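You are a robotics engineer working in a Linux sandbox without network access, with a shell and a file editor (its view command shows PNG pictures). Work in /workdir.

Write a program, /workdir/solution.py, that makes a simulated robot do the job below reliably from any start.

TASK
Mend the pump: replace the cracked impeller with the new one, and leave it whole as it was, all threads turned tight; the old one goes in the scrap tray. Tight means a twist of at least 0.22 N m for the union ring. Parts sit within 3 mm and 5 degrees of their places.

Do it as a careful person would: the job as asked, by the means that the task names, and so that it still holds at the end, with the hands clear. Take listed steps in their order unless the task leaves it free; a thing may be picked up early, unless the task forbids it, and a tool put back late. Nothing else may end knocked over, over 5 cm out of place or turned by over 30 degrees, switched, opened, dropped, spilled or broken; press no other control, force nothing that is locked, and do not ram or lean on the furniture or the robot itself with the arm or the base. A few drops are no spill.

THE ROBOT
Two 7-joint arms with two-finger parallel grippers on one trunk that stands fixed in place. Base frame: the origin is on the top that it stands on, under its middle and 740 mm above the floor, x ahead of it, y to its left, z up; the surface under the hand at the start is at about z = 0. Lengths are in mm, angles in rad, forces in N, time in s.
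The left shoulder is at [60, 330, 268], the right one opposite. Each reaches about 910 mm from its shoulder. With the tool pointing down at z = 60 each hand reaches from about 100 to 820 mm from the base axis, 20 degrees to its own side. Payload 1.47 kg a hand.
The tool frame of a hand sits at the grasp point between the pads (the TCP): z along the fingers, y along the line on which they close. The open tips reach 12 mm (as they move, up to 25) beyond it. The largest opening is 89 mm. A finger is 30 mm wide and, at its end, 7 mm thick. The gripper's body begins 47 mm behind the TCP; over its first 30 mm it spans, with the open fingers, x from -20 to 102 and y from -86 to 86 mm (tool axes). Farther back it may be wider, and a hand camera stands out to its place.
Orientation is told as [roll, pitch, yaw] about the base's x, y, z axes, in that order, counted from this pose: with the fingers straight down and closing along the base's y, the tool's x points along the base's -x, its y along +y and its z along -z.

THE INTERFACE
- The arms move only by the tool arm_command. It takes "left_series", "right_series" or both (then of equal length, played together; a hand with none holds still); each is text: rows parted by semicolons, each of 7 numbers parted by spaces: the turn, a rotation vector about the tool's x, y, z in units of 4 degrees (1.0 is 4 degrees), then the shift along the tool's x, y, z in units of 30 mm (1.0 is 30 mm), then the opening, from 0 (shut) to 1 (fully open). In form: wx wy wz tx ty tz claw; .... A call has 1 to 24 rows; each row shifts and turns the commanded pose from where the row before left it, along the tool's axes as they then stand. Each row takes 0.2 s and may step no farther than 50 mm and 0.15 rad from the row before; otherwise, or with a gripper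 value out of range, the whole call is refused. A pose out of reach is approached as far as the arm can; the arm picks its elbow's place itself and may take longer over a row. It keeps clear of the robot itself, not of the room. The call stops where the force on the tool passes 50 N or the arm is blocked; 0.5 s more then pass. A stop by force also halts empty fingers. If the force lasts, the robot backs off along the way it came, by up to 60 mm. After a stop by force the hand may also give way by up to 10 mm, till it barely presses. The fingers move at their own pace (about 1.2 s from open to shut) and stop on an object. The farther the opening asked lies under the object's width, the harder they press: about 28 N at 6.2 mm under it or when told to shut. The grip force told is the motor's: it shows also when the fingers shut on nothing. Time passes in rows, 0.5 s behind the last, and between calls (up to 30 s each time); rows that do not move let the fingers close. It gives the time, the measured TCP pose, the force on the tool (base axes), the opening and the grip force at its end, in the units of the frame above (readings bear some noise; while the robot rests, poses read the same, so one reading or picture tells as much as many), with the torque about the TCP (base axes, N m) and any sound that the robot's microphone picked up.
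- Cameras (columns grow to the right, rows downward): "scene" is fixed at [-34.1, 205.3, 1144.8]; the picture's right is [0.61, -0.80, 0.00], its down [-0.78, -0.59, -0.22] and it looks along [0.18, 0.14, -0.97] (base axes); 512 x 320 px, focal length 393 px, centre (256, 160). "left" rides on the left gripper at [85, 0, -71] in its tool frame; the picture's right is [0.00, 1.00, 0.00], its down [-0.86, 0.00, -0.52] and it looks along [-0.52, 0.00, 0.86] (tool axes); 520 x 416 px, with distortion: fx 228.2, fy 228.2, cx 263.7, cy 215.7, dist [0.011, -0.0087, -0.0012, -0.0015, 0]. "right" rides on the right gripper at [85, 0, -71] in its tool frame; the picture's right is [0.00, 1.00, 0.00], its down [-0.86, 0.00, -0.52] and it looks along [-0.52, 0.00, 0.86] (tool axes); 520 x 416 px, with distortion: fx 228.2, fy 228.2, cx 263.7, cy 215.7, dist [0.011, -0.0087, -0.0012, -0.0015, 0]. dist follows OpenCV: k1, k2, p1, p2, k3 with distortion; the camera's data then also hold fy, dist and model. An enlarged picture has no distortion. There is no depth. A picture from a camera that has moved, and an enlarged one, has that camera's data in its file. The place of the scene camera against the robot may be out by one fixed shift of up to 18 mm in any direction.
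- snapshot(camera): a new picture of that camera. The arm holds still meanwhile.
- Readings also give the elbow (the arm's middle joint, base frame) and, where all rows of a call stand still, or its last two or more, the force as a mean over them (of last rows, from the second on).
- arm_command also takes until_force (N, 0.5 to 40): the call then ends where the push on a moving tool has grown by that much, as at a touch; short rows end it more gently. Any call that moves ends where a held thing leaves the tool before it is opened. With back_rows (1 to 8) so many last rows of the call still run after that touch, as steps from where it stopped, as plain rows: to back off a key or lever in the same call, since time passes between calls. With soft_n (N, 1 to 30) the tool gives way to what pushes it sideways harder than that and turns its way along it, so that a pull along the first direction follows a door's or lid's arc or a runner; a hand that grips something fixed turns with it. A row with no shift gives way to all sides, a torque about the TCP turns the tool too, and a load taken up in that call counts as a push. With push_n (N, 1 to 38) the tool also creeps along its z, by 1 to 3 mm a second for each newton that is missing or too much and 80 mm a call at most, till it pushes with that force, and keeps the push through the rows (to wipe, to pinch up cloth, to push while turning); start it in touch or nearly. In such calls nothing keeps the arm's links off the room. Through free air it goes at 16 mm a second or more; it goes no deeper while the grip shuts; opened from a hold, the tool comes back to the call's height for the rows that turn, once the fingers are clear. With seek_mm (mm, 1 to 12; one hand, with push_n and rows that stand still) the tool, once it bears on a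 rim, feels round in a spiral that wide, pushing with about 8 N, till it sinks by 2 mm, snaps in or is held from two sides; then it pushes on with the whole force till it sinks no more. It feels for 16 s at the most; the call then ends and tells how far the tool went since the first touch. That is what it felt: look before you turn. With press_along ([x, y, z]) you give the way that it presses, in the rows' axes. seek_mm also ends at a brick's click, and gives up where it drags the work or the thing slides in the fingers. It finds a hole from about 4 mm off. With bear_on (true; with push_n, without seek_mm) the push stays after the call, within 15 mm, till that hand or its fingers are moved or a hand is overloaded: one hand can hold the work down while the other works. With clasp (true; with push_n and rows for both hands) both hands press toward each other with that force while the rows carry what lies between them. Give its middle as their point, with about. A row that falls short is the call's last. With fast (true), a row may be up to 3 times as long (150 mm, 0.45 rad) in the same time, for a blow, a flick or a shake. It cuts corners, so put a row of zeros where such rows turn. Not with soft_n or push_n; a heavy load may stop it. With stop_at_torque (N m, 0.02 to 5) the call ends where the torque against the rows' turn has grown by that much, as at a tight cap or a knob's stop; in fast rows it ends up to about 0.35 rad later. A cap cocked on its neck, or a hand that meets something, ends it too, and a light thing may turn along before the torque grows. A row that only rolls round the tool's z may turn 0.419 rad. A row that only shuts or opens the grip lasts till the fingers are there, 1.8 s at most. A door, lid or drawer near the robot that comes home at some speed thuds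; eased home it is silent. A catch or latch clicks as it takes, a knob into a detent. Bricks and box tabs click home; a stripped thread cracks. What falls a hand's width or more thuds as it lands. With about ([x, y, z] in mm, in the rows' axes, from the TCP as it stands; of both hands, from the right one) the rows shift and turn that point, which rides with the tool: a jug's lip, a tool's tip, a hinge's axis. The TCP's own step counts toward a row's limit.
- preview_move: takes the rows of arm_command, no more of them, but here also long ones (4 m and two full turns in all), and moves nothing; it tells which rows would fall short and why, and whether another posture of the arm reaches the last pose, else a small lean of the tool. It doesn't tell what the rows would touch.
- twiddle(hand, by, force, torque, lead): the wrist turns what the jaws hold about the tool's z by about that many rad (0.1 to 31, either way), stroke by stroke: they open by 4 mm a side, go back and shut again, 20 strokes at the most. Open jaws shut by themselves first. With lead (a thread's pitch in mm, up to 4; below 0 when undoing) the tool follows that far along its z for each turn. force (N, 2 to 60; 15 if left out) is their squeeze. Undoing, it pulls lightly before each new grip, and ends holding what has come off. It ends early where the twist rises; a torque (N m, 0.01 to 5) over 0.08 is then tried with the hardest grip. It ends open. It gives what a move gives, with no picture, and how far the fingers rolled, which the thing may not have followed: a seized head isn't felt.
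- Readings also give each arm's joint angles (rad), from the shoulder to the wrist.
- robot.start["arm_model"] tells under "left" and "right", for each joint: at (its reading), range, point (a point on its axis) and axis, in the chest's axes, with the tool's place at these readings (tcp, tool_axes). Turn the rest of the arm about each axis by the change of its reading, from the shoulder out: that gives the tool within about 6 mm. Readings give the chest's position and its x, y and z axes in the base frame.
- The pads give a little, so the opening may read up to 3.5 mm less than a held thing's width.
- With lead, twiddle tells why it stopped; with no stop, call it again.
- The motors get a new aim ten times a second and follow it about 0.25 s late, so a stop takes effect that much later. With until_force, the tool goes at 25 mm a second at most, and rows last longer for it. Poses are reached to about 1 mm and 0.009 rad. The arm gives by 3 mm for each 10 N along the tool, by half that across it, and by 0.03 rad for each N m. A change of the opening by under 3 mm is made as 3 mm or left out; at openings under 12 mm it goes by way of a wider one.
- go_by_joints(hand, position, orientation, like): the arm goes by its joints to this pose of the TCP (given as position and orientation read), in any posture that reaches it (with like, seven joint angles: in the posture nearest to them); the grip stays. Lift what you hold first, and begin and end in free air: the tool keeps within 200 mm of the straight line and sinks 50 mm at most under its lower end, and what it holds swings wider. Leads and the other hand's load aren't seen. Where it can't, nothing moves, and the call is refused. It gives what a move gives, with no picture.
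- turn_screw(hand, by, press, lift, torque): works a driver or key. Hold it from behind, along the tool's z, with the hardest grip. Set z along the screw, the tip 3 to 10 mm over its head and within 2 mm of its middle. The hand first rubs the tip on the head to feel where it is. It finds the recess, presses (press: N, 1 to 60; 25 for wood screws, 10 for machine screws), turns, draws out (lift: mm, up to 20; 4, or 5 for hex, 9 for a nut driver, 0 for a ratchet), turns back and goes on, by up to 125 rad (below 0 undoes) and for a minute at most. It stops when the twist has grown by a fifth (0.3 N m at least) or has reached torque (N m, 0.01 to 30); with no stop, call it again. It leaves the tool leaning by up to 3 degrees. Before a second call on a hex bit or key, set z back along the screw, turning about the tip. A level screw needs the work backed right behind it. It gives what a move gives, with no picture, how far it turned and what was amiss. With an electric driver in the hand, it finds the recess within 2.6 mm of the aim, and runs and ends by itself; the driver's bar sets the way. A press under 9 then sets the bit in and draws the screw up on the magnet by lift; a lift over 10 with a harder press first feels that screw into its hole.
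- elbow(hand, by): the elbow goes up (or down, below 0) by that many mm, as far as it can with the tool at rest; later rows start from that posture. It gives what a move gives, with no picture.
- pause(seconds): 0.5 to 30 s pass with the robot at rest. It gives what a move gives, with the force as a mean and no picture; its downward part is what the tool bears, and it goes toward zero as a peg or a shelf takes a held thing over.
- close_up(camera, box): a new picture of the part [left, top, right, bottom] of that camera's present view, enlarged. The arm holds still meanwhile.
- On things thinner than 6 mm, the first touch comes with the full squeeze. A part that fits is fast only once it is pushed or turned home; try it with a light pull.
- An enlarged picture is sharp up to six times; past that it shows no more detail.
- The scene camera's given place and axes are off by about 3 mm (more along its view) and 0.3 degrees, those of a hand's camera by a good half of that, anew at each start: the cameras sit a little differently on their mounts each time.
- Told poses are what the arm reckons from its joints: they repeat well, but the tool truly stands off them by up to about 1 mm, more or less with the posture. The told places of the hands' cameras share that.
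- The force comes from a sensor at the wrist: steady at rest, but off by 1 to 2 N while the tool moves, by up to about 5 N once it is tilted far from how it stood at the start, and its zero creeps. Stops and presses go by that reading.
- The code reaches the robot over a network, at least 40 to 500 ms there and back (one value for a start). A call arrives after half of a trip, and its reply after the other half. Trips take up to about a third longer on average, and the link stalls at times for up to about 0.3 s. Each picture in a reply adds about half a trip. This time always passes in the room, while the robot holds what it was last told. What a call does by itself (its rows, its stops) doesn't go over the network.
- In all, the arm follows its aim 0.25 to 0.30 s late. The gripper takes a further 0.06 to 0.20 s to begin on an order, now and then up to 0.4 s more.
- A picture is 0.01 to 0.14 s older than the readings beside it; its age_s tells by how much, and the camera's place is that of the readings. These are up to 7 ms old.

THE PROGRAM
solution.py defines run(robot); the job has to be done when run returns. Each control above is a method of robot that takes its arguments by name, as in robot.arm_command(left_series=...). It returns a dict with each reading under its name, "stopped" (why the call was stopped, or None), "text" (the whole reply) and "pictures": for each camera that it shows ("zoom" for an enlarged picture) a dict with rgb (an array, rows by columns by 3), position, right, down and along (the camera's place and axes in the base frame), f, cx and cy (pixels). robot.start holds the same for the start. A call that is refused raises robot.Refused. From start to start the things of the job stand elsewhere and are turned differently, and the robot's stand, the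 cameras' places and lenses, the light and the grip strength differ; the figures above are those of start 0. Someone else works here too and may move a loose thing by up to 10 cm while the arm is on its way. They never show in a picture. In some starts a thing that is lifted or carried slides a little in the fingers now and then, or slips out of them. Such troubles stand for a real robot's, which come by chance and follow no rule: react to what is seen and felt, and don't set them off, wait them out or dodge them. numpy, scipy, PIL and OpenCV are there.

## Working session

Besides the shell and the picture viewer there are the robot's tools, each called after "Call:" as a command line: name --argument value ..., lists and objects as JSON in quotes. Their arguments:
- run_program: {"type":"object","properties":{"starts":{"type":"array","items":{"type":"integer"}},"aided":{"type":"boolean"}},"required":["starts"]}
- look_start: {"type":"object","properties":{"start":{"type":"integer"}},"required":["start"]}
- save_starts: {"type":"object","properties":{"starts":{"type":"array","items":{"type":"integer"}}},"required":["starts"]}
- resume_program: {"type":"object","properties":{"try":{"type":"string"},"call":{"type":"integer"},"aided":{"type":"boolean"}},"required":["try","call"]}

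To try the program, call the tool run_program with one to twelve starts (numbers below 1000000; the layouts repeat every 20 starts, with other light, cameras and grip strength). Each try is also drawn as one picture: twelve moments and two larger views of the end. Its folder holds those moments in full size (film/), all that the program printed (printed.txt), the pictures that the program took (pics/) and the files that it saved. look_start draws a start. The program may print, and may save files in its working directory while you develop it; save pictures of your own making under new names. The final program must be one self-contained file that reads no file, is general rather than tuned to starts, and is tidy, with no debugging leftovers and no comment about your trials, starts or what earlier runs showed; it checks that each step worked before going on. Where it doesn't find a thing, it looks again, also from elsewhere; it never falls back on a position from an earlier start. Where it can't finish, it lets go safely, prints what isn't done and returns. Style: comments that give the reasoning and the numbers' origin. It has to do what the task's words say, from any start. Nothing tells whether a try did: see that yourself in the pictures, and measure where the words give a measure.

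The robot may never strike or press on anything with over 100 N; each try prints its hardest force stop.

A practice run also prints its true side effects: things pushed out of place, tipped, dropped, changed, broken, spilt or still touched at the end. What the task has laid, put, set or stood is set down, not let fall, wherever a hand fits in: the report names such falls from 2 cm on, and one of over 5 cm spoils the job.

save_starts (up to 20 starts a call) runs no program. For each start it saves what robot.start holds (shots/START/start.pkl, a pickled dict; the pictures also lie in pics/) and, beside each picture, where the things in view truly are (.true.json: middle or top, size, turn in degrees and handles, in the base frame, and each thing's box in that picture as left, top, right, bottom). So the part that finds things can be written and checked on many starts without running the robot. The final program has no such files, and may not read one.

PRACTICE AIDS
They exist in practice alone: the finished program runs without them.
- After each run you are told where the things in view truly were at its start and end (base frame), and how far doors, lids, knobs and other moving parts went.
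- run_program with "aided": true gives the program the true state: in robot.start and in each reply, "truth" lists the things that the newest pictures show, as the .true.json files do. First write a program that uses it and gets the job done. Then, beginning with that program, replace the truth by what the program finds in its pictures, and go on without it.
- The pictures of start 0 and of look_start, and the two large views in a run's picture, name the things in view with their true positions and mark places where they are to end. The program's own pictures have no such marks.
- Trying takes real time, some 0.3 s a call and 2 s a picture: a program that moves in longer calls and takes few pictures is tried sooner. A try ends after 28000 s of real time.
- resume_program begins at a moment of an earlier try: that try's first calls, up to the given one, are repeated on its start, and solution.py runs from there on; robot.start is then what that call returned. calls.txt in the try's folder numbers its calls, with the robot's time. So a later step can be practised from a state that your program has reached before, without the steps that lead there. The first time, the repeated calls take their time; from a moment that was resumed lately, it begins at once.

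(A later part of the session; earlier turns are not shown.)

```bash
cd /workdir && ls && wc -l src/*.py && cat src/p1_base.py src/p2_kin.py
```

```text
build.py
data
ed.py
kin0.py
kin1.py
lg.py
lib0.py
mont.py
off.py
pics
runs
shots
solution.py
src
src_bak1
src_bak2
src_bak3
start0
stats.py
stats2.py
summ.py
t_edge.py
t_fam.py
t_fit.py
t_fit2.py
t_grip.py
t_kin.py
t_loc.py
t_map.py
t_plan.py
t_prof.py
t_room.py
t_sight.py
v_sv.py
   72 src/debug.py
   75 src/p1_base.py
  103 src/p2_kin.py
   83 src/p3_view.py
  139 src/p4_room.py
  180 src/p5_parts.py
  336 src/p6_arms.py
  605 src/p7_job.py
    7 src/x_apart.py
   28 src/x_drop.py
   22 src/x_fit.py
   16 src/x_go.py
   10 src/x_lost.py
   25 src/x_stress.py
 1701 total
"""Mend the pump: take off the union ring and the cover, swap the cracked impeller for
the new one, put the old one in the scrap tray, and close the pump tight again.

Lengths are in mm, angles in rad, forces in N; places are in the robot's base frame.
"""
import contextlib
import itertools
import math

import cv2
import numpy as np
from scipy import ndimage, optimize
from scipy.spatial.distance import cdist
from scipy.spatial.transform import Rotation

HANDS = ('left', 'right')
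UP = np.array([0.0, 0.0, 1.0])
TOOL_DOWN = np.diag([-1.0, 1.0, -1.0])      # the tool's axes at orientation [0, 0, 0]


class Trouble(Exception):
    """A step has failed in a way that the step itself cannot put right."""


class Lost(Exception):
    """The part in the hand has slipped out of it."""


def other(hand):
    return HANDS[1 - HANDS.index(hand)]


def wrap(angle):
    return (angle + np.pi) % (2 * np.pi) - np.pi


def unit(v):
    return v / np.linalg.norm(v)


def at(xy, z):
    return np.array([xy[0], xy[1], z], float)


def apart(a, b):
    """Distance of two places as seen from above."""
    return math.hypot(a[0] - b[0], a[1] - b[1])


def rz(a):
    c, s = np.cos(a), np.sin(a)
    o = np.zeros_like(c)
    return np.stack([c, -s, o, s, c, o, o, o, o + 1], -1).reshape(np.shape(a) + (3, 3))


def ry(a):
    c, s = np.cos(a), np.sin(a)
    o = np.zeros_like(c)
    return np.stack([c, o, s, o, o + 1, o, -s, o, c], -1).reshape(np.shape(a) + (3, 3))


def down(yaw, lean=0.0):
    """The tool's axes with the fingers down. A lean above 0 lays the hand over with its camera on top."""
    return rz(yaw) @ TOOL_DOWN @ ry(lean)


def yaw_of(axes):
    return math.atan2(-axes[0, 1], axes[1, 1])


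def circle(n):
    a = np.arange(n) * 2 * np.pi / n
    return np.stack([np.cos(a), np.sin(a)], -1)


# ------------------------------------------------------------------ the robot's shape

# Link vectors of the arm at zero joint angles, from robot.start["arm_model"]. The left
# arm is the mirror image of the right one.
UPPER_ARM = np.array([52.5, 0.0, 293.0])
FOREARM = np.array([-77.5, 0.0, 342.5])
WRIST = np.array([-76.0, 0.0, 246.8])

# The links as balls, fitted to pictures of the arm: link, x, y, z, radius. Link 7 is the
# hand, in the tool's axes; its last six balls are the fingers, here shut.
BALLS = np.array([
    (0, 0, 0, -250, 63), (0, 0, 0, -185, 52), (0, 0, 0, -120, 52), (0, -75, 0, -230, 32),
    (1, 0, 0, -60, 54), (1, 0, -5, 0, 58),
    (2, 0, 72, 0, 58), (2, 0, 66, 60, 56), (2, 0, 40, 120, 58), (2, 0, 0, 175, 54),
    (3, 20, 0, 240, 56), (3, 52, 0, 293, 52),
    (4, 0, -72, 0, 50), (4, -40, -82, 55, 44), (4, -75, -66, 105, 46), (4, -77, -5, 105, 52),
    (4, -77, 0, 160, 46),
    (5, 0, 0, -135, 44), (5, 0, -45, -90, 36), (5, 0, -70, -45, 34), (5, 0, -60, 0, 40),
    (6, 0, 0, 0, 46), (6, -76, 0, -10, 46), (6, -76, 0, 40, 45), (6, -76, 0, 90, 42),
    (7, 0, 0, -115, 42), (7, 0, 26, -78, 33), (7, 0, -26, -78, 33),
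    (7, 55, 0, -98, 18), (7, 86, 0, -74, 23),
    (7, 0, 30, -52, 22), (7, 0, -30, -52, 22), (7, 0, 12, -22, 17), (7, 0, -12, -22, 17),
    (7, 0, 3, 6, 15), (7, 0, -3, 6, 15)], float)
LINK = BALLS[:, 0].astype(int)
RADIUS = BALLS[:, 4]
FINGERS = np.arange(len(BALLS)) >= len(BALLS) - 6
COLUMN = LINK <= 1                          # the part of an arm that cannot be moved aside
# The trunk: a foot with a plate on it, and a mast that leans back and bears a box.
TRUNK = np.array([(0, 0, 15, 54), (0, 0, 65, 42), (55, 0, 95, 30), (0, 0, 95, 32), (-80, 0, 100, 38),
                  (-140, 0, 830, 110)] + [(-0.24 * h, 0, 100 + h, 22) for h in range(30, 680, 35)], float)


class Chain:
    """Kinematics of one arm, for many postures at once."""

    def __init__(self, hand, start):
        model = start['arm_model'][hand]
        self.shoulder = np.array(start['chest position']) + model['point'][0]
        self.range = np.array(model['range'])
        self.side = 1 if hand == 'left' else -1
        self.signs = np.array([-self.side, 1] * 3 + [-self.side])

    def frames(self, q):
        """Axes (..., 8, 3, 3) and origins (..., 8, 3) of the links; the last is the tool."""
        q = np.asarray(q) * self.signs + [0, 0, 0, 0, 0, 0, np.pi]
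        axes = [np.broadcast_to(np.eye(3), q.shape[:-1] + (3, 3))]
        for i in range(7):
            axes.append(axes[-1] @ (ry if i % 2 else rz)(q[..., i]))
        elbow = self.shoulder + axes[3] @ UPPER_ARM
        wrist = elbow + axes[4] @ FOREARM
        origins = [np.broadcast_to(self.shoulder, elbow.shape)] * 4 + [elbow, wrist, wrist, wrist + axes[6] @ WRIST]
        return np.stack(axes, -3), np.stack(origins, -2)

    def tool(self, q):
        axes, origins = self.frames(q)
        return origins[..., 7, :], axes[..., 7, :, :]

    def balls(self, q, opening):
        local = BALLS[:, 1:4] * [1, -self.side, 1]
        spread = np.array([0.38, 0.38, 0.5, 0.5, 0.5, 0.5]) * opening
        local[FINGERS, 1] += np.sign(local[FINGERS, 1]) * spread
        axes, origins = self.frames(q)
        return origins[..., LINK, :] + np.einsum('...bij,bj->...bi', axes[..., LINK, :, :], local)

    def postures(self, place, axes, count=36):
        """All postures for a tool pose, with the last joint at count angles round its circle.
        That angle fixes the wrist's centre, hence the elbow's bend; the rest has four branches."""
        q7 = wrap((np.arange(count) + 0.5) * 2 * np.pi / count)
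        r6 = axes @ rz(-q7 - np.pi)
        back = np.einsum('nji,nj->ni', r6, self.shoulder - (place - r6 @ WRIST))
        a, b = np.linalg.norm(UPPER_ARM), np.linalg.norm(FOREARM)
        with np.errstate(invalid='ignore', divide='ignore'):
            q4 = (np.arccos(((back ** 2).sum(1) - a * a - b * b) / (2 * a * b))
                  + math.atan2(UPPER_ARM[0], UPPER_ARM[2]) - math.atan2(FOREARM[0], FOREARM[2]))
            v = -(ry(-q4) @ UPPER_ARM + FOREARM)
            first = np.arcsin(-back[:, 1] / v[:, 0])
            found = []
            for q5 in (first, np.pi - first):
                q6 = np.arctan2(v[:, 0] * np.cos(q5), v[:, 2]) - np.arctan2(back[:, 0], back[:, 2])
                r3 = r6 @ ry(-q6) @ rz(-q5) @ ry(-q4)
                for s in (1, -1):
                    found.append(np.stack([np.arctan2(s * r3[:, 1, 2], s * r3[:, 0, 2]), s * np.arccos(r3[:, 2, 2]),
                                           np.arctan2(s * r3[:, 2, 1], -s * r3[:, 2, 0]), q4, q5, q6, q7], -1))
            q = wrap(np.concatenate(found)) * self.signs
            # Bending the wrist the other way (joint 6 below 0) would take swinging the tool up on the way there.
            return q[((q > self.range[:, 0]) & (q < self.range[:, 1])).all(1) & (q[:, 5] > 0)]

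    def follow(self, q, shift=(0, 0, 0), turn=(0, 0, 0), steps=5):
        """The postures (..., steps, 7) that arm_command goes through for a straight move: it
        takes the smallest joint motion, so even a plain roll of the tool swings the elbow."""
        q, way = np.array(q, float), []
        twist = np.concatenate([np.divide(shift, 1000), turn])[:, None] / (3 * steps)
        for i in range(3 * steps):
            axes, origins = self.frames(q)
            pivots = np.stack([axes[..., j + 1, :, 1 if j % 2 else 2] * self.signs[j] for j in range(7)], -2)
            rates = np.concatenate([np.cross(pivots, origins[..., 7:, :] - origins[..., 1:, :]) / 1000, pivots], -1)
            normal = np.swapaxes(rates, -1, -2) @ rates + 1e-5 * np.eye(6)
            q = q + (rates @ np.linalg.inv(normal) @ twist)[..., 0]
            if i % 3 == 2:
                way.append(q)
        return np.stack(way, -2)
```

```bash
cd /workdir && cat src/p5_parts.py
```

```text
# ------------------------------------------------------------------ the parts

FINGER_HALF, FINGER_THICK = 15, 7   # half of a finger's width; its thickness at the tip


def square_to(axis):
    """Two directions at right angles to an axis and to each other."""
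    across = unit(np.cross(axis, [0.6, 0.8, 0] if abs(axis[2]) > 0.5 else UP))
    return np.array([across, np.cross(axis, across)])


class Part:
    """A loose part. All are round: outline lists the coloured pieces as (radius, height) pairs, counted
    from the part's foot, as measured in close pictures. Its pose is its foot's place and its axis."""

    def __init__(self, name, colour, outline, handles, seat, rotor=(), hole=()):
        self.name, self.colour, self.outline, self.rotor, self.hole = name, colour, outline, rotor, hole
        self.handles = handles  # where fingers can take it: (from height, to height, width); the first is the usual one
        self.seat = seat        # its foot's height in the whole pump
        self.radius, self.height = np.concatenate(outline).max(0)
        self.tips = 21 if hole else 25      # how far past the TCP the fingertips reach when they hold it
        self.grip = handles[0][0] + self.tips       # the TCP's height over its foot
        self.width = handles[0][2]
        self.play = 15 if hole else 20      # by which the jaws are opened wider than what they are to take
        self.opening = self.width + self.play
        self.likely = 0.53 if colour == 'white' else 0.72     # the least match of its outline with pictures of it
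        self.place = None       # where it was last seen, out of the pump and the hands
        self.standing = True    # whether it is thought to stand there upright on the bench
        self.posture = None     # the arm's posture when it was set down there
        self.top = None         # the TCP's height with the fingertips on it in the whole pump

    def lowest(self, foot, axis):
        radius, height = np.concatenate(self.outline + [np.reshape(self.rotor, (-1, 2))]).T
        return foot[2] + (height * axis[2] - radius * math.hypot(*axis[:2])).min()

    def likeness(self, view):
        """How far each pixel has the part's colour, from 0 to 1."""
        red, green, blue = cv2.split(cv2.GaussianBlur(view.rgb, (0, 0), 0.7))
        if self.colour == 'green':
            return np.clip(((green - np.maximum(red, blue)) / (view.light + 10) - 0.03) / 0.08, 0, 1)
        if self.colour == 'brass':
            return np.clip(((red - blue) / (view.light + 10) - 0.2) / 0.2, 0, 1) * (abs(view.hue - 32) < 18)
        bench = np.median(view.light[view.shown & (view.sat < 0.15)]) if (view.shown & (view.sat < 0.15)).any() else 255
        return np.clip((view.light / bench - 1.1) / 0.25, 0, 1) * (view.sat < 0.27)

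    def gain(self, view):
        """What each pixel adds to the worth of a silhouette that covers it."""
        likeness = self.likeness(view)
        gain = 2 * likeness - 1
        if self.colour == 'brass':          # highlights on it are as pale as the pump's wooden board
            gain = np.minimum(gain, np.clip((view.sat - 0.5) / 0.12, 0.1, 1))
        if self.colour == 'white':
            # In shade, white is hardly lighter than the bench, so the outline's edges count most:
            # the sum of a field's divergence over the silhouette is its flux through the outline.
            rows, columns = np.gradient(np.log(cv2.GaussianBlur(view.light, (0, 0), 1.0) + 10))
            size = np.hypot(rows, columns) + 0.03
            gain = likeness - 0.3 - 25 * (np.gradient(rows / size, axis=0) + np.gradient(columns / size, axis=1))
        return np.float32(gain * view.shown)

    def silhouette(self, view, foot, axis):
        rim = circle(32) @ square_to(axis)

        def fill(*pieces):
            mask = np.zeros(view.shown.shape, np.uint8)
            for piece in pieces:
                uv = view.pixels(np.concatenate([foot + z * axis + r * rim for r, z in piece]))[0]
                cv2.fillConvexPoly(mask, cv2.convexHull(np.int32(uv.clip(-2000, 2000) * 16)), 255, cv2.LINE_AA, 4)
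            return mask
        mask = fill(*self.outline)
        if self.hole:                       # one sees through the ring where one sees through both of its ends
            mask = cv2.subtract(mask, np.minimum(fill(self.hole[:1]), fill(self.hole[1:])))
        if self.rotor and (view.eye - foot) @ axis < self.rotor[1][1]:
            mask = cv2.subtract(mask, fill(self.rotor))
        return mask * np.float32(1 / 255)

    def fit(self, views, pose, groups, tries=1):
        """Fit the numbers of pose(numbers) -> (foot, axis) to pictures, beginning at the best guess in each
        of the most promising groups. Gives that pose and its overlap with the pictures (1 is perfect)."""
        gains = [self.gain(view) for view in views]

        def loss(numbers):
            return -sum(np.vdot(self.silhouette(view, *pose(numbers)), gain) for view, gain in zip(views, gains))

        def refine(numbers, step):
            simplex = numbers + step * np.vstack([0 * numbers, np.eye(len(numbers))])
            return optimize.minimize(loss, numbers, method='Nelder-Mead', options={
                'initial_simplex': simplex, 'xatol': 0.08 * step, 'fatol': np.inf, 'maxfev': 250}).x
        guesses = sorted((min(group, key=loss) for group in groups), key=loss)
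        best = min((refine(np.array(numbers, float), 4) for numbers in guesses[:tries]), key=loss)
        foot, axis = pose(refine(best, 1))
        both = either = 0
        for view in views:
            mask, likeness = self.silhouette(view, foot, axis) * view.shown, self.likeness(view) * view.shown
            reach = int(8 * view.f / np.linalg.norm(foot - view.eye)) + 1
            both += np.minimum(mask, likeness).sum()
            either += np.maximum(mask, likeness * cv2.dilate(mask, np.ones((2 * reach + 1,) * 2))).sum()
        return foot, axis, both / (either + 1)

    def contrast(self, views, foot, axis):
        """The share of its outline in the pictures along which its own colour ends and another begins."""
        edge = length = 0
        for view in views:
            mask, blur = self.silhouette(view, foot, axis), 1.2 * view.f / np.linalg.norm(foot - view.eye)
            rim = (cv2.morphologyEx(np.uint8(mask > 0.5), cv2.MORPH_GRADIENT, np.ones((3, 3))) > 0) & view.shown
            looks = np.dstack([np.log(view.rgb + 15), self.likeness(view)])
            inside, outside = (cv2.GaussianBlur(looks * side[..., None], (0, 0), blur)[rim]
                               / cv2.GaussianBlur(side, (0, 0), blur)[rim, None] for side in (mask, 1 - mask))
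            edge += ((abs(inside - outside)[:, :3].max(1) / 0.3).clip(0, 1) * (2 * inside[:, 3]).clip(0, 1)).sum()
            length += rim.sum()
        return edge / (length + 50)

    def locate(self, views, around, floor):
        """Foot and axis of the part, however it lies above a floor, from pictures of a place taken from
        several sides; and how well they match those pictures, from 0 to 1."""
        middle = np.concatenate(self.outline)[:, 1].mean()
        grid = at(around, floor) + np.mgrid[-60:61:4, -60:61:4, 8:(70 if floor else 46):4].reshape(3, -1).T
        score = 0
        for view in views:
            blur = 0.6 * self.radius * view.f / np.linalg.norm(around - view.eye)
            spot = (self.likeness(view) if self.colour == 'white' else self.gain(view).clip(0)) * view.shown
            # A spot of the part's size counts, a wider area of its colour does not.
            value, shown = view.sample(cv2.GaussianBlur(spot, (0, 0), blur) - 0.7 * cv2.blur(spot, (int(8 * blur),) * 2), grid)
            score = score + np.sqrt(value.clip(0) * shown)

        # The numbers are its middle's place, its lowest point's height, which may seem up to 10 mm under the
        # floor, and its axis as a vector of 30 mm, so that all weigh alike.
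        def pose(numbers):
            axis = unit(numbers[3:])
            foot = at(numbers, 0) - middle * axis
            return foot + (floor - 10 + abs(numbers[2] - floor + 10) - self.lowest(foot, axis)) * UP, axis

        def guess(axis, centre=grid[score.argmax()]):
            return np.append(at(centre, max(floor, self.lowest(centre - middle * axis, axis))), 30 * axis)
        groups = [[guess(rz(turn) @ ry(tilt) @ UP) for turn in np.linspace(0, 2 * np.pi, 1 + round(12 * np.sin(tilt)), endpoint=False)]
                  for tilt in np.radians([0, 25, 51, 76, 111, 145, 180])]
        foot, axis, overlap = self.fit(views, pose, groups, tries=4)
        return foot, axis, (overlap + self.contrast(views, foot, axis)) / 2

    def hold(self, foot, axis, handle, axes, floor):
        """The TCP's place at which fingers with these axes get most of a handle between their pads, clear
        of the floor and the part's wider pieces; and how good that hold is, from 0 to 1."""
        low, high, width = handle
        line = foot + np.linspace(low, high, 12)[:, None] * axis
        places = line.mean(0) - np.mgrid[-25:26, 0:1, 0:30].reshape(3, -1).T @ axes.T
        local = (line - places[:, None]) @ axes
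        depth = np.minimum(FINGER_HALF + 2 - abs(local[..., 0]), self.tips - local[..., 2])
        edges = places[:, None] + [(x, 0, self.tips - z) for x in (-FINGER_HALF, FINGER_HALF) for z in range(0, 50, 4)] @ axes.T
        clear = edges[..., 2] - abs(axes[2, 1]) * ((width + self.play) / 2 + FINGER_THICK) > floor + 1.5
        if width < 2 * self.radius:
            height = (edges - foot) @ axis
            clear &= (height > low) | (np.linalg.norm(edges - foot - height[..., None] * axis, axis=-1) > self.radius + 2)
        worth = (depth / 6).clip(0, 1).mean(1) * clear.all(1) - 0.002 * abs(local[..., 0].mean(1))
        return places[worth.argmax()], worth.max()

    def righted(self, foot, axis):
        """For the part held in this pose (tool's axes): how it can be stood on the bench most upright with
        the hand clear of the bench. Gives the tilt that is left, the hand's lean and the TCP's height."""
        hand = np.vstack([BALLS[(LINK == 7) & ~FINGERS, 1:] + [0, 0, 0, 14],
                          [(x, 0, self.tips, 1) for x in (-FINGER_HALF, FINGER_HALF)]])
        choices = []
        for lean in np.radians(np.arange(-84, 85, 2)):
            axes = down(0.0, lean)
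            rest = -self.lowest(axes @ foot, axes @ axis)
            sunk = max(0, (hand[:, 3] - hand[:, :3] @ axes[2]).max() - rest)
            choices.append((sunk, math.acos(min(1, axes[2] @ axis)), lean, rest + sunk))
        return min(choices)[1:]


def new_parts():
    impeller = [[(16, 21.3), (16, 23.8)], [(14, 23), (14, 31)], [(7, 23), (7, 47), (6, 48)]]
    cover = [[(18, 0), (18, 5)], [(23.5, 5), (23.5, 8.5)], [(15.5, 8), (11, 24)], [(7.4, 24), (7.4, 50), (6, 54)]]
    rotor = [(11.5, 0), (11.5, 21.3)]
    # The usual handles keep the fingertips 2 to 3 mm above the bench, the cover's cone and the impeller's vanes.
    stem_or_disc = [(34, 47, 14), (21, 24, 32)]
    return (Part('union ring', 'green', [[(29, 0), (29, 17), (28, 18)]], [(3, 17, 58)], 102, hole=[(24, 0), (16, 18)]),
            Part('cover', 'brass', cover, [(28, 50, 14.7), (5, 8.5, 47)], 106),
            Part('cracked impeller', 'brass', impeller, stem_or_disc, 78, rotor),
            Part('new impeller', 'white', impeller, stem_or_disc, 78, rotor))
```

```bash
cd /workdir && cat src/p3_view.py src/p4_room.py
```

```text
# ------------------------------------------------------------------ pictures

# A hand's camera in the tool's axes: its place, and the (x, z) of its view and its picture's down.
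CAMERA, CAMERA_ALONG, CAMERA_DOWN = np.array([85, 0, -71]), np.array([-0.52, 0.86]), np.array([-0.86, -0.52])
FINGER_ROW, LOAD_ROW = 245, 200     # in a hand's picture the fingers, and what they hold, lie below these rows
# Measured after white balance: hue and its spread in degrees, least and most saturation.
COLOURS = {'green': (122, 32, 0.17, 1), 'brass': (34, 13, 0.53, 1), 'blue': (213, 20, 0.25, 1),
           'red': (2, 9, 0.22, 1), 'brick': (18, 10, 0.28, 0.7), 'pale': (0, 180, 0, 0.22)}


class View:
    """A picture with its camera, white-balanced and sorted by colour."""

    def __init__(self, picture, tint=(1, 1, 1)):
        self.eye = np.array(picture['position'], float)
        self.axes = np.array([picture[k] for k in ('right', 'down', 'along')], float)
        self.f, self.centre = picture['f'], np.array([picture['cx'], picture['cy']])
        rgb = np.asarray(picture['rgb'], np.float32)
        if 'dist' in picture:
            lens = np.array([[self.f, 0, self.centre[0]], [0, self.f, self.centre[1]], [0, 0, 1]])
            rgb = cv2.undistort(rgb, lens, np.array(picture['dist']))
        self.rgb = rgb / np.float32(tint)
        self.hue, self.sat, self.light = cv2.split(cv2.cvtColor(cv2.GaussianBlur(self.rgb, (0, 0), 0.7), cv2.COLOR_RGB2HSV))
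        self.shown = np.pad(np.ones(np.subtract(self.hue.shape, 6), bool), 3)     # pixels that count

    def hide(self, balls):
        """Leave out the pixels that these balls (x, y, z, radius) cover."""
        hidden = np.zeros(self.shown.shape, np.uint8)
        for ball in balls:
            reach = np.linalg.norm(ball[:3] - self.eye)
            if reach > 1.05 * ball[3]:
                way = (ball[:3] - self.eye) / reach
                across = unit(np.cross(way, self.axes[0] + 0.1 * self.axes[1]))
                rim = circle(14) @ [across, np.cross(way, across)] * ball[3] * reach / math.sqrt(reach ** 2 - ball[3] ** 2)
                uv, depth = self.pixels(ball[:3] + rim)
                if (depth > 0.1 * reach).all():
                    cv2.fillConvexPoly(hidden, np.int32(uv), 1)
        self.shown &= hidden == 0

    def pixels(self, points):
        local = (np.asarray(points) - self.eye) @ self.axes.T
        return self.centre + self.f * local[..., :2] / np.maximum(local[..., 2:], 1), local[..., 2]

    def point(self, uv, z):
        """The place at height z that a pixel shows."""
        uv = np.asarray(uv, float)
        ray = np.concatenate([(uv - self.centre) / self.f, np.ones(uv.shape[:-1] + (1,))], -1) @ self.axes
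        return self.eye + ray * (z - self.eye[2]) / ray[..., 2:]

    def sample(self, image, points):
        """The image's values at these places, and whether the view shows each of them."""
        uv, depth = self.pixels(points)
        u, v = np.moveaxis(np.rint(uv).astype(int), -1, 0)
        height, width = self.shown.shape
        u, v = u.clip(0, width - 1), v.clip(0, height - 1)
        return image[v, u], self.shown[v, u] & (depth > 20)

    def colour(self, name):
        """Where the picture has the colour of a thing."""
        hue, spread, least, most = COLOURS[name]
        return ((abs((self.hue - hue + 180) % 360 - 180) <= spread) & (self.sat >= least) & (self.sat <= most)
                & (self.light > 28))

    def bare(self, most=0.13, lightest=135):
        """Where the picture shows the dark grey bench. The floor is warmer (saturation over 0.07),
        but so is the bench where the wall throws light on it."""
        smooth = cv2.blur(self.rgb, (3, 3))
        return (np.ptp(smooth, axis=2) < np.minimum(most * self.light, 10)) & (self.light < lightest) & (self.light > 25)

    def white(self, size):
        """Where the picture shows pale spots, under size pixels wide, that outshine their surroundings."""
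        ground = cv2.morphologyEx(self.light, cv2.MORPH_OPEN, np.ones((size, size)))
        return self.colour('pale') & (self.light > 1.3 * ground + 8) & (ground < 135)


def tint_of(views):
    """A camera's colour cast: the colour that it gives to the grey bench in front of the robot."""
    spots = np.stack(np.meshgrid(np.arange(100, 400, 8), np.arange(-300, 300, 8), [0]), -1).reshape(-1, 3)
    colours = np.concatenate([rgb[shown] for rgb, shown in (v.sample(v.rgb, spots) for v in views)])
    colours = colours[(colours.mean(1) < 140) & (colours.mean(1) > 25)]
    return np.median(colours / colours[:, 1:2], 0) if len(colours) > 50 else np.ones(3)


# ------------------------------------------------------------------ the room

CELL = 5
PLAN = np.stack(np.meshgrid(np.arange(-450, 950, CELL), np.arange(-1050, 1050, CELL), [0], indexing='ij'), -1)[:, :, 0]
BLOCK_HEIGHT = 280          # nothing on the bench is higher than the standing leaflet


def cell(xy):
    index = np.rint((np.asarray(xy)[..., :2] - PLAN[0, 0, :2]) / CELL).astype(int)
    return index[..., 0].clip(0, PLAN.shape[0] - 1), index[..., 1].clip(0, PLAN.shape[1] - 1)


def near(xy, radius):
    return np.hypot(PLAN[..., 0] - xy[0], PLAN[..., 1] - xy[1]) < radius


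def patches(discs):
    return np.any([near(xy, radius) for xy, radius in discs], 0)


def blobs(mask):
    """The connected parts of a mask, largest first."""
    labels, count = ndimage.label(mask)
    sizes = np.bincount(labels.ravel(), minlength=count + 1)[1:]
    return (labels == i + 1 for i in np.argsort(-sizes))


def votes(views, masks, points):
    """How many of the views show each place in their mask, and how many show it at all."""
    samples = [view.sample(mask, points) for view, mask in zip(views, masks)]
    return sum(value & shown for value, shown in samples) * 1.0, sum(shown for _, shown in samples) * 1.0


def share(views, masks, z):
    """For each cell, the share of the views that see their mask at height z above it."""
    hits, shown = votes(views, masks, PLAN + z * UP)
    return hits / (shown + 0.5)


class Room:
    """What pictures from several places tell about the bench, the wall and the things."""

    def __init__(self, views):
        self.views = views
        grey, self.seen = votes(views, [view.bare(0.055) for view in views], PLAN)
        core = next(blobs(ndimage.binary_opening(grey > 0.45 * self.seen, iterations=8)), None)
        if core is None:
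            raise Trouble('the bench is not in view')
        # The bench is the rectangle round the grey area that has most of that area's rim on its sides.
        ways = circle(360).reshape(4, 90, 2)
        rim = ways @ PLAN[core & ~ndimage.binary_erosion(core)][:, :2].T
        best = (rim > rim.max(2, keepdims=True) - 10).sum((0, 2)).argmax()
        ways, edges = ways[:, best], rim[:, best].max(1)
        inside = edges - PLAN[..., :2] @ ways.T
        # The bench stands with a long side at the wall: the one with more brick and less floor beyond it.
        brick = share(views, [view.colour('brick') for view in views], 0) > 0.3
        floor = share(views, [view.colour('pale') & (view.light > 70) for view in views], 0) > 0.3
        long_sides = (0, 2) if edges[0] + edges[2] < edges[1] + edges[3] else (1, 3)
        bands = [(inside[..., i] < -10) & (inside[..., i] > -150) & (np.delete(inside, i, -1).min(-1) > 0) for i in long_sides]
        walled = [(3 * brick[band].sum() - floor[band].sum()) / ((self.seen[band] > 0).sum() + 200) for band in bands]
        back = long_sides[np.argmax(walled)]
        # No floor shows on that side, so there the wider test tells how far the bench goes.
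        self.bare_masks = [view.bare() for view in views]
        bare = (votes(views, self.bare_masks, PLAN)[0] > 0.2 * self.seen) & (np.delete(inside, back, -1).min(-1) > 0)
        self.bare = next(blobs(ndimage.binary_opening(bare, iterations=4)))
        self.wall = ways[back], np.percentile(PLAN[self.bare][:, :2] @ ways[back], 99.7)
        inside[..., back] += self.wall[1] - edges[back]
        self.margin = inside.min(-1)
        self.covered, self.field = np.zeros_like(core), None

    def peaks(self, score, least):
        score, found = score * (self.margin > 10), []
        while score.max() > least and len(found) < 3:
            found.append(PLAN.reshape(-1, 3)[score.argmax(), :2] * 1.0)
            score[near(found[-1], 60)] = 0
        return found

    def pumps(self):
        """Likely places of the pump: brass over a green ring over a blue motor. The leaflet has
        drawings of it, but these do not line up in views from different places."""
        def mean_share(name, z, radius):
            return ndimage.uniform_filter(share(self.views, [v.colour(name) for v in self.views], z), 2 * radius // CELL + 1)
        return self.peaks(mean_share('green', 116, 25) * mean_share('brass', 142, 8) * (0.2 + mean_share('blue', 45, 30)), 0.01)

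    def tray(self, views):
        """The middle of the red tray (130 x 90 mm) and the way of its long side, if most of it is in view."""
        blob = next(blobs((share(views, [v.colour('red') for v in views], 14) > 0.4) & (self.margin > 0)), None)
        if blob is not None and blob.sum() * CELL ** 2 > 0.5 * 130 * 90:
            middle, sides, angle = cv2.minAreaRect(np.float32(PLAN[blob][:, :2]))
            if min(sides) > 65 and 100 < max(sides) < 190:
                return np.array([*middle, math.radians(angle + 90 * (sides[1] > sides[0]))])

    def sightings(self, part, views, taken, last=None):
        """Likely places of a loose part, standing or lying: a spot of its colour with bare bench round it,
        outside the taken (place, radius) patches, and rather near its last place than far from it."""
        masks = [v.white(int(60 * v.f / v.eye[2]) | 1) if part.colour == 'white' else part.likeness(v) > 0.7 for v in views]
        spot = np.max([ndimage.gaussian_filter(share(views, masks, z * part.height), 0.45 * part.radius / CELL) for z in (0.3, 0.55)], 0)
        if last is not None:
            spot *= 0.7 + 1.3 * np.exp(-np.linalg.norm(PLAN[..., :2] - last[:2], axis=-1) / 200)
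        allowed = ~ndimage.binary_dilation(self.covered, iterations=3) & ~patches(taken) & (self.margin > 12)
        return self.peaks(spot * ndimage.uniform_filter(1.0 * (self.bare | (self.seen == 0)), 21) * allowed, 0.08)

    def map_obstacles(self, pump, known):
        """A large patch that covers the bench, outside the known (place, radius) patches, is an obstacle
        as high as no view looks through it. Hidden cells are taken to be like the nearest seen one."""
        pump = np.array([1e4, 1e4]) if pump is None else pump
        for view in self.views:
            view.hide([(*pump, z, radius) for z, radius in ((30, 48), (70, 48), (110, 42), (150, 24))])
        self.seen = votes(self.views, self.bare_masks, PLAN)[1]
        rest = (self.margin > 0) & ~patches(known)
        covered = ndimage.binary_opening(rest & (self.seen > 0) & ~self.bare & (self.margin > 15), iterations=3)
        large = [blob for blob in blobs(covered) if blob.sum() * CELL ** 2 > 8000]
        covered = np.any(large + [covered & False], 0)
        nearest = ndimage.distance_transform_edt(~covered & ~self.bare, return_distances=False, return_indices=True)
        self.covered = covered[tuple(nearest)] & rest
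        through = [ndimage.binary_erosion(mask & self.bare[cell(v.point(np.dstack(np.indices(mask.shape)[::-1]), 0))], iterations=2)
                   for v, mask in zip(self.views, self.bare_masks)]
        levels, coarse = np.arange(0, 420, 2 * CELL), self.covered[::2, ::2]
        solid = np.zeros(coarse.shape + levels.shape, bool)
        columns = PLAN[::2, ::2][coarse][:, None] + levels[:, None] * UP
        # The leaflet has its back to the wall, give or take 15 degrees, and rises by 2 mm for each mm from its
        # front edge. No view from the front shows that slope.
        backwards = (rz(np.radians(np.arange(-15, 16, 5))) @ at(self.wall[0], 0))[:, :2].T
        tops = np.full(len(columns), 0.0)
        for blob in large:
            depth = (columns[:, 0, :2] @ backwards - (PLAN[blob][:, :2] @ backwards).min(0)).min(1)
            tops = np.maximum(tops, np.minimum(2.5 * depth + 15, BLOCK_HEIGHT))
        solid[coarse] = (votes(self.views, through, columns)[0].cumsum(1) == 0) & (levels <= tops[:, None])
        self.field = ndimage.distance_transform_edt(~solid) * 2 * CELL if solid.any() else None

    def distance(self, points):
        """From points to the wall or the nearest obstacle."""
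        gap = self.wall[1] - points[..., :2] @ self.wall[0]
        if self.field is not None:
            index = np.moveaxis((points - PLAN[0, 0]) / (2 * CELL), -1, 0)
            gap = np.minimum(gap, ndimage.map_coordinates(self.field, index, order=1, mode='nearest'))
        return gap
```

```bash
cd /workdir && cat src/p6_arms.py
```

```text
# ------------------------------------------------------------------ moving and looking

OPENING = 89                # the jaws' largest opening
CARRY = 205                 # TCP height for travel: whatever is held then clears the pump by 20 mm
LOW = 62                    # a foot this high clears all loose things, and does not bounce far if it slips
ARM_GAP = 30                # the robot will not bring the balls of its two arms closer than this
YAWS = np.arange(24) * np.pi / 12


def ball_gap(points, radii, balls):
    """The least gap between each set of balls (..., n, 3) and fixed ones (x, y, z, radius)."""
    gaps = (cdist(points.reshape(-1, 3), balls[:, :3]) - balls[:, 3]).min(1)
    return (gaps.reshape(points.shape[:-1]) - radii).min(-1)


def between(a, b, count):
    return a[..., None, :] + (b - a)[..., None, :] * np.linspace(0, 1, count)[:, None]


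class Arms:
    """Both arms: their readings, cameras and straight moves, and the planning of longer ones."""

    def __init__(self, robot):
        self.robot, self.state = robot, robot.start
        self.chain = {hand: Chain(hand, robot.start) for hand in HANDS}
        self.claw = {hand: min(1.0, self.read(hand, 'grip_width') / OPENING) for hand in HANDS}
        self.held = dict.fromkeys(HANDS)
        # Rows count from the commanded pose, which no reading tells: a hand that a grip has pulled
        # aside stays there until it moves again. So it is kept track of here.
        self.aim = {hand: self.pose(hand) for hand in HANDS}
        self.tint = dict.fromkeys(HANDS + ('scene',), (1, 1, 1))
        self.bias = dict.fromkeys(HANDS, np.zeros(3))   # by which a hand's camera misplaces things, in the tool's axes
        self.random = np.random.default_rng(0)
        self.room = None
        self.things = lambda: []        # upright cylinders on the bench: (place, radius, height, how solid)

    def call(self, control, **arguments):
        reply = getattr(self.robot, control)(**arguments)
        if 'left_position' in reply:
            self.state = reply
        watch(self, control, arguments, reply)  #D
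        for hand, part in self.held.items():
            if part and self.read(hand, 'grip_width') < part.width - 6:
                self.held[hand], self.aim[hand] = None, self.pose(hand)
                part.place, part.standing = self.place(hand)[:2], False
                raise Lost(part)
        return reply

    def read(self, hand, what):
        return np.array(self.state[f'{hand}_{what}'], float)

    def place(self, hand):
        return self.read(hand, 'position')

    def axes(self, hand):
        return Rotation.from_euler('xyz', self.read(hand, 'orientation')).as_matrix() @ TOOL_DOWN

    def pose(self, hand):
        return self.place(hand), self.axes(hand)

    def joints(self, hand):
        return self.read(hand, 'joint angles')

    def balls(self, hand):
        return np.column_stack([self.chain[hand].balls(self.joints(hand), self.read(hand, 'grip_width')), RADIUS])

    # ---- pictures

    def robot_balls(self, camera):
        """The parts of the robot that a camera may have in view, a little enlarged."""
        balls = [self.balls(hand)[LINK < (6 if hand == camera else 8)] for hand in HANDS]
        return np.concatenate(balls + [TRUNK]) + [0, 0, 0, 8]

    def view(self, camera, picture, balls):
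        view = View(picture, self.tint[camera])
        view.hide(balls)
        if camera in HANDS:
            view.shown[LOAD_ROW if self.held[camera] else FINGER_ROW:] = False
        return view

    def shot(self, camera):
        return camera, self.call('snapshot', camera=camera)['pictures'][camera], self.robot_balls(camera)

    def look(self, camera):
        return self.view(*self.shot(camera))

    def quarter_turns(self, hand):
        """Yields with the hand as it stands and at each quarter turn from there that is free. Only the
        last joint turns, so the arm stays where it is."""
        yield
        first = self.joints(hand)[6]
        for angle in sorted(wrap(first + np.pi / 2 * np.arange(1, 4)).clip(-2.9, 2.9), key=lambda a: abs(a - first)):
            path = [self.joints(hand), np.append(self.joints(hand)[:6], angle)]
            if not self.room or self.spare(hand, path[:1], between(*path, 30), self.balls(other(hand))).min() > -4:
                self.travel(hand, path)
                yield

    def panorama(self, hand):
        return [self.shot(hand) for _ in self.quarter_turns(hand)]

    def zoom(self, hand, point, half):
        """An enlarged picture of what lies within half mm of a point."""
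        lens = self.robot.start['pictures'][hand]
        height, width = np.shape(lens['rgb'])[:2]
        x, y, z = self.axes(hand).T @ (point - self.place(hand)) - CAMERA
        depth = CAMERA_ALONG @ (x, z)
        middle = np.array([lens['cx'], lens['cy']]) + lens['f'] * np.array([y, CAMERA_DOWN @ (x, z)]) / depth
        size = np.array([1.25, 1]) * np.clip(half * lens['f'] / depth, 36, height / 2 - 1)
        middle = middle.clip(size, [width, height] - size)
        box = [int(v) for v in (*(middle - size), *(middle + size))]
        view = View(self.call('close_up', camera=hand, box=box)['pictures']['zoom'], self.tint[hand])
        view.eye -= self.axes(hand) @ self.bias[hand]
        view.hide(self.robot_balls(hand))
        return view

    # ---- straight moves

    def shift(self, hand, by=(0, 0, 0), turn=(0, 0, 0), step=25, spin=0.14, rows=1, **stops):
        """Shift the tool (base axes) and turn it (its own axes) in even rows of at most step mm
        and spin rad. Gives the reason if the move was stopped."""
        by, turn, (place, axes) = np.array(by, float), np.array(turn, float), self.aim[hand]
        count = max(rows, math.ceil(np.linalg.norm(by) / step), math.ceil(np.linalg.norm(turn) / spin))
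        text = [' '.join(f'{v:.5f}' for v in (*np.degrees(turn) / 4 / count,
                                              *Rotation.from_rotvec(-turn * i / count).apply(axes.T @ by) / 30 / count,
                                              self.claw[hand])) for i in range(count)]
        self.aim[hand] = place + by, axes @ Rotation.from_rotvec(turn).as_matrix()
        for first in range(0, count, 24):
            stopped = self.call('arm_command', **{f'{hand}_series': '; '.join(text[first:first + 24])}, **stops)['stopped']
            if stopped:
                break
        # A stretched arm gives way by up to 1 mm for each newton; a greater miss means that it could go no farther.
        miss = np.linalg.norm(self.place(hand) - place - by) - np.linalg.norm(self.read(hand, 'wrist_force'))
        if stopped or miss > 6 or 'push_n' in stops:
            self.aim[hand] = self.pose(hand)
            return stopped or 'it fell short'

    def move(self, hand, place, axes=None, **how):
        """Go straight to a pose, upright unless axes are given."""
        here, now = self.aim[hand]
        axes = down(yaw_of(now)) if axes is None else axes
        return self.shift(hand, place - here, Rotation.from_matrix(now.T @ axes).as_rotvec(), **how)

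    def settle(self, hand, place, axes=None):
        """Go to a pose in free air and take out what the first move has missed."""
        axes = down(yaw_of(self.aim[hand][1])) if axes is None else axes
        for _ in range(3):
            stopped = self.move(hand, place, axes)
            self.aim[hand] = self.pose(hand)
            if stopped or np.linalg.norm(self.place(hand) - place) < 0.35:
                return

    def sink(self, hand, height, **how):
        return self.shift(hand, (height - self.aim[hand][0][2]) * UP, **how)

    def rise(self, hand, height=CARRY, **how):
        if self.place(hand)[2] < height - 3:
            return self.sink(hand, height, **how)

    def jaws(self, hand, opening):
        """Set the opening and give the width that the jaws come to."""
        self.claw[hand] = float(np.clip(opening / OPENING, 0, 1))
        self.shift(hand)
        return float(self.read(hand, 'grip_width'))

    # ---- planning

    def gaps(self, hand, q, opening, touching=None, avoid=None):
        """How much more than a safe gap (mm) the postures q keep from each of: the bench, the room, the trunk,
        the other arm's column (or the balls in avoid), the arm itself, its joints' limits, and the things.
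        A thing at the place touching is what the hand works on, and does not count."""
        chain, part = self.chain[hand], self.held[hand]
        balls = chain.balls(q, opening)
        points, radii = balls[..., ~COLUMN, :], RADIUS[~COLUMN]
        gaps = [(points[..., 2] - radii + 30 * FINGERS[~COLUMN]).min(-1) - 10]
        if part and touching is None:
            place, axes = chain.tool(q)
            load = place + axes[..., 2] * (part.grip - part.radius)
            points, radii = np.concatenate([points, load[..., None, :]], -2), np.append(radii, part.radius + 10)
        arm = self.balls(other(hand))[COLUMN] if avoid is None else avoid
        own = np.linalg.norm(balls[..., LINK >= 6, None, :] - balls[..., None, LINK <= 2, :], axis=-1)
        gaps += [(self.room.distance(points) - radii).min(-1) - 12,
                 ball_gap(points, radii, TRUNK) - 10, ball_gap(points, radii, arm) - ARM_GAP,
                 (own - RADIUS[LINK >= 6, None] - RADIUS[LINK <= 2]).min((-1, -2)) - 8,
                 200 * (np.minimum(q - chain.range[:, 0], chain.range[:, 1] - q).min(-1) - 0.06),
                 100 * (q[..., 3] - 0.55)]           # the elbow is straight at 0.4 rad
        for xy, radius, height, solid in self.things():
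            if touching is None or apart(xy, touching) > 20:
                out = np.hypot(points[..., 0] - xy[0], points[..., 1] - xy[1]) - radius
                gap = (np.hypot(out.clip(0), (points[..., 2] - height).clip(0)) - radii).min(-1) - 3
                gaps.append(np.maximum(gap, solid * gap))
        return np.stack(gaps, -1)

    def slack(self, *arguments, **options):
        return self.gaps(*arguments, **options).min(-1)

    def spare(self, hand, ends, q, avoid=None):
        """The slack of postures on a way, where no gap needs to be wider than at the ends of that way."""
        opening = self.read(hand, 'grip_width')
        need = np.minimum(4, self.gaps(hand, np.array(ends), opening, avoid=avoid).min(0) - 2)
        return (self.gaps(hand, q, opening, avoid=avoid) - need).min(-1)

    def options(self, hand, xy, low, opening, roll=0, like=None, touching=None, tools=down(YAWS)):
        """Ways to work at a place with one of these tool axes, best first: (slack, postures from the travel
        height straight down to low and on through a turn by roll). With like, postures near that are preferred."""
        chain, touching = self.chain[hand], xy if touching is None else touching
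        q = np.concatenate([chain.postures(at(xy, low), axes, 30 if len(tools) > 1 else 120) for axes in tools])
        if len(q) == 0:
            return []
        usual, weight = (self.joints(hand), 0.25) if like is None else (like, 3)

        def cost(slack, q):
            return 3 * np.exp(-np.maximum(slack, -60) / 15) + weight * np.linalg.norm((q - usual) * [1, 1, 1, 1, 1, 1, 0.6], axis=-1)
        q = q[np.argsort(cost(self.slack(hand, q, opening, touching), q))[:400 if roll else 120]]
        lift = max(0, CARRY - low) * UP
        sweeps = [chain.follow(q, lift, steps=4)[:, ::-1], q[:, None]]
        if roll:
            sweeps.append(chain.follow(q, turn=roll * UP))
            sweeps.append(chain.follow(sweeps[-1][:, -1], lift, steps=2))
        sweeps = np.concatenate(sweeps, 1)
        slack = self.slack(hand, sweeps, opening, touching).min(1)
        return [(slack[i], sweeps[i]) for i in np.argsort(cost(slack, q))[:40] if slack[i] > -8]

    def path(self, hand, start, goal, avoid=None):
        """Postures to pass through, on straight lines in joint space, or None."""
        ends, count = [start, goal], 8 + int(12 * abs(goal - start).max())
        if self.spare(hand, ends, between(start, goal, count), avoid).min() > 0:
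            return ends
        for spread in (0.15, 0.3, 0.5, 0.8, 1.1):
            vias = start + (goal - start) * self.random.uniform(0.2, 0.8, (150, 1)) + self.random.normal(0, spread, (150, 7))
            vias = vias[self.spare(hand, ends, vias, avoid) > 8][:40]
            if len(vias):
                legs = np.concatenate([between(start, vias, count), between(vias, goal, count)], 1)
                length = np.linalg.norm(vias - start, axis=1) + np.linalg.norm(vias - goal, axis=1)
                clear = self.spare(hand, ends, legs, avoid).min(1) > 0
                if clear.any():
                    return [start, vias[clear][length[clear].argmin()], goal]

    def pieces(self, hand, path):
        """The path in pieces so short that the robot has no other way to take between their ends."""
        way = [path[0]]
        for a, b in zip(path, path[1:]):
            size = (abs(b - a) * [1, 1, 1, 1, 1, 1, 0.45]).max() / 0.8
            if self.held[hand]:
                size = max(1.5 * size, np.linalg.norm(np.diff(self.chain[hand].tool(between(a, b, 9))[0], axis=0), axis=1).sum() / 110)
            way += list(between(a, b, 2 + int(size))[1:])
        return way

    def lowered(self, hand, path):
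        """The way from the present posture along a path, with the held part no higher than it has to be."""
        chain, part, way = self.chain[hand], self.held[hand], [self.joints(hand)]
        path = self.pieces(hand, path)
        for i, q in enumerate(path):
            lower = chain.follow(q, min(0, LOW + part.grip - chain.tool(q)[0][2]) * UP, steps=3)[::-1]
            legs = [between(way[-1], lower, 8)] + [between(lower, then, 8) for then in path[i + 1:i + 2]]
            clear = self.slack(hand, np.concatenate(legs, 1), part.width).min(1) > 3
            way.append(lower[clear.argmax()] if clear.any() else q)
        return way

    def astray(self, hand, q):
        return np.linalg.norm(self.chain[hand].balls(self.joints(hand), 0) - self.chain[hand].balls(q, 0), axis=1).max()

    def carry(self, hand, q):
        """Take the tool to where it is in posture q, at 100 mm a second, if the arm can follow on its own.
        A part that slips at the pace of go_by_joints is flung off the bench."""
        (place, axes), (here, now) = self.chain[hand].tool(q), self.aim[hand]
        way = self.chain[hand].follow(self.joints(hand), place - here, Rotation.from_matrix(axes @ now.T).as_rotvec())
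        if self.spare(hand, [self.joints(hand), q], way, self.balls(other(hand))).min() > -3:
            return self.move(hand, place, axes, step=20)

    def travel(self, hand, path):
        way = self.pieces(hand, path)[1:]
        for q in way:
            if self.held[hand]:
                if self.carry(hand, q):
                    return False
                if self.astray(hand, q) < (8 if q is way[-1] else 25):
                    continue
            place, axes = self.chain[hand].tool(q)
            try:
                reply = self.call('go_by_joints', hand=hand, position=place.tolist(), like=q.tolist(),
                                  orientation=Rotation.from_matrix(axes @ TOOL_DOWN).as_euler('xyz').tolist())
            except self.robot.Refused as error:
                note('refused', error)  #D
                return False
            self.aim[hand] = self.pose(hand)
            if reply['stopped'] or self.astray(hand, q) > 40:
                note('travel ended', reply['stopped'], self.joints(hand) - q)  #D
                return False
        return True

    def make_way(self, hand, swept):
        """See that this idle arm is clear of the balls that the other is going to sweep."""
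        chain, now = self.chain[hand], self.joints(hand)

        def gap(q):
            return ball_gap(chain.balls(q, OPENING)[..., ~COLUMN, :], RADIUS[~COLUMN], swept)
        if gap(now) > ARM_GAP + 12:
            return True
        # Postures near and far with the hand high and roughly downward. An upright upper arm is left out:
        # there the first and third joints are in line, and share a turn as they like.
        q = now + self.random.normal(0, [1, 0.6, 0.7, 0.6, 0.3, 0.6, 0], (4000, 7)) * self.random.uniform(0.2, 1.2, (4000, 1))
        place, axes = chain.tool(q)
        q = q[(place[:, 2] > 300) & (axes[:, 2, 2] < -0.7) & (abs(q[:, 1]) > 0.15) & (q[:, 5] > 0.4)][:1200]
        avoid = self.balls(other(hand))
        slack, gaps = self.slack(hand, q, OPENING, avoid=avoid), gap(q)
        cost = 3 * np.exp(-slack.clip(-60) / 20) + 6 * np.exp(-gaps / 80) + 0.4 * np.linalg.norm(q - now, axis=1)
        q = q[[i for i in np.argsort(cost) if slack[i] > -8 and gaps[i] > ARM_GAP][:60]]
        if len(q):
            blocked = self.spare(hand, [now], between(now, q, 16), avoid).min(1) < 0
            for goal in q[np.argsort(blocked, kind='stable')][:5]:
                path = self.path(hand, self.joints(hand), goal, avoid)
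                note('make way', hand, goal, self.slack(hand, goal, OPENING, avoid=avoid), gap(goal), path and len(path))  #D
                if path and self.travel(hand, path):
                    return True
        return gap(self.joints(hand)) > ARM_GAP - 10

    def visit(self, hand, xy, low, opening, **how):
        """Bring a hand over xy, ready to go straight down to low. Gives the posture that it will have down there."""
        for each in HANDS:
            if not self.held[each]:
                self.rise(each)
        options = self.options(hand, xy, low, opening, **how)
        for slack, sweep in options[:3] + options[3::6]:
            start = self.chain[hand].follow(self.joints(hand), max(0, CARRY - self.place(hand)[2]) * UP)[-1]
            path = self.path(hand, start, sweep[0])
            note('visit', hand, xy, 'slack', slack, sweep[4], path and len(path))  #D
            if path:
                path = self.lowered(hand, path) if self.held[hand] else path
                postures = np.concatenate([between(a, b, 2 + 28 // len(path)) for a, b in zip(path, path[1:])] + [sweep])
                balls = self.chain[hand].balls(postures, OPENING)
                swept = np.column_stack([balls.reshape(-1, 3), np.tile(RADIUS + 20 * FINGERS, len(postures))])
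                if self.make_way(other(hand), swept) and self.travel(hand, path):
                    return sweep[4]
        raise Trouble(f'the {hand} hand finds no way to ({xy[0]:.0f}, {xy[1]:.0f})')
```

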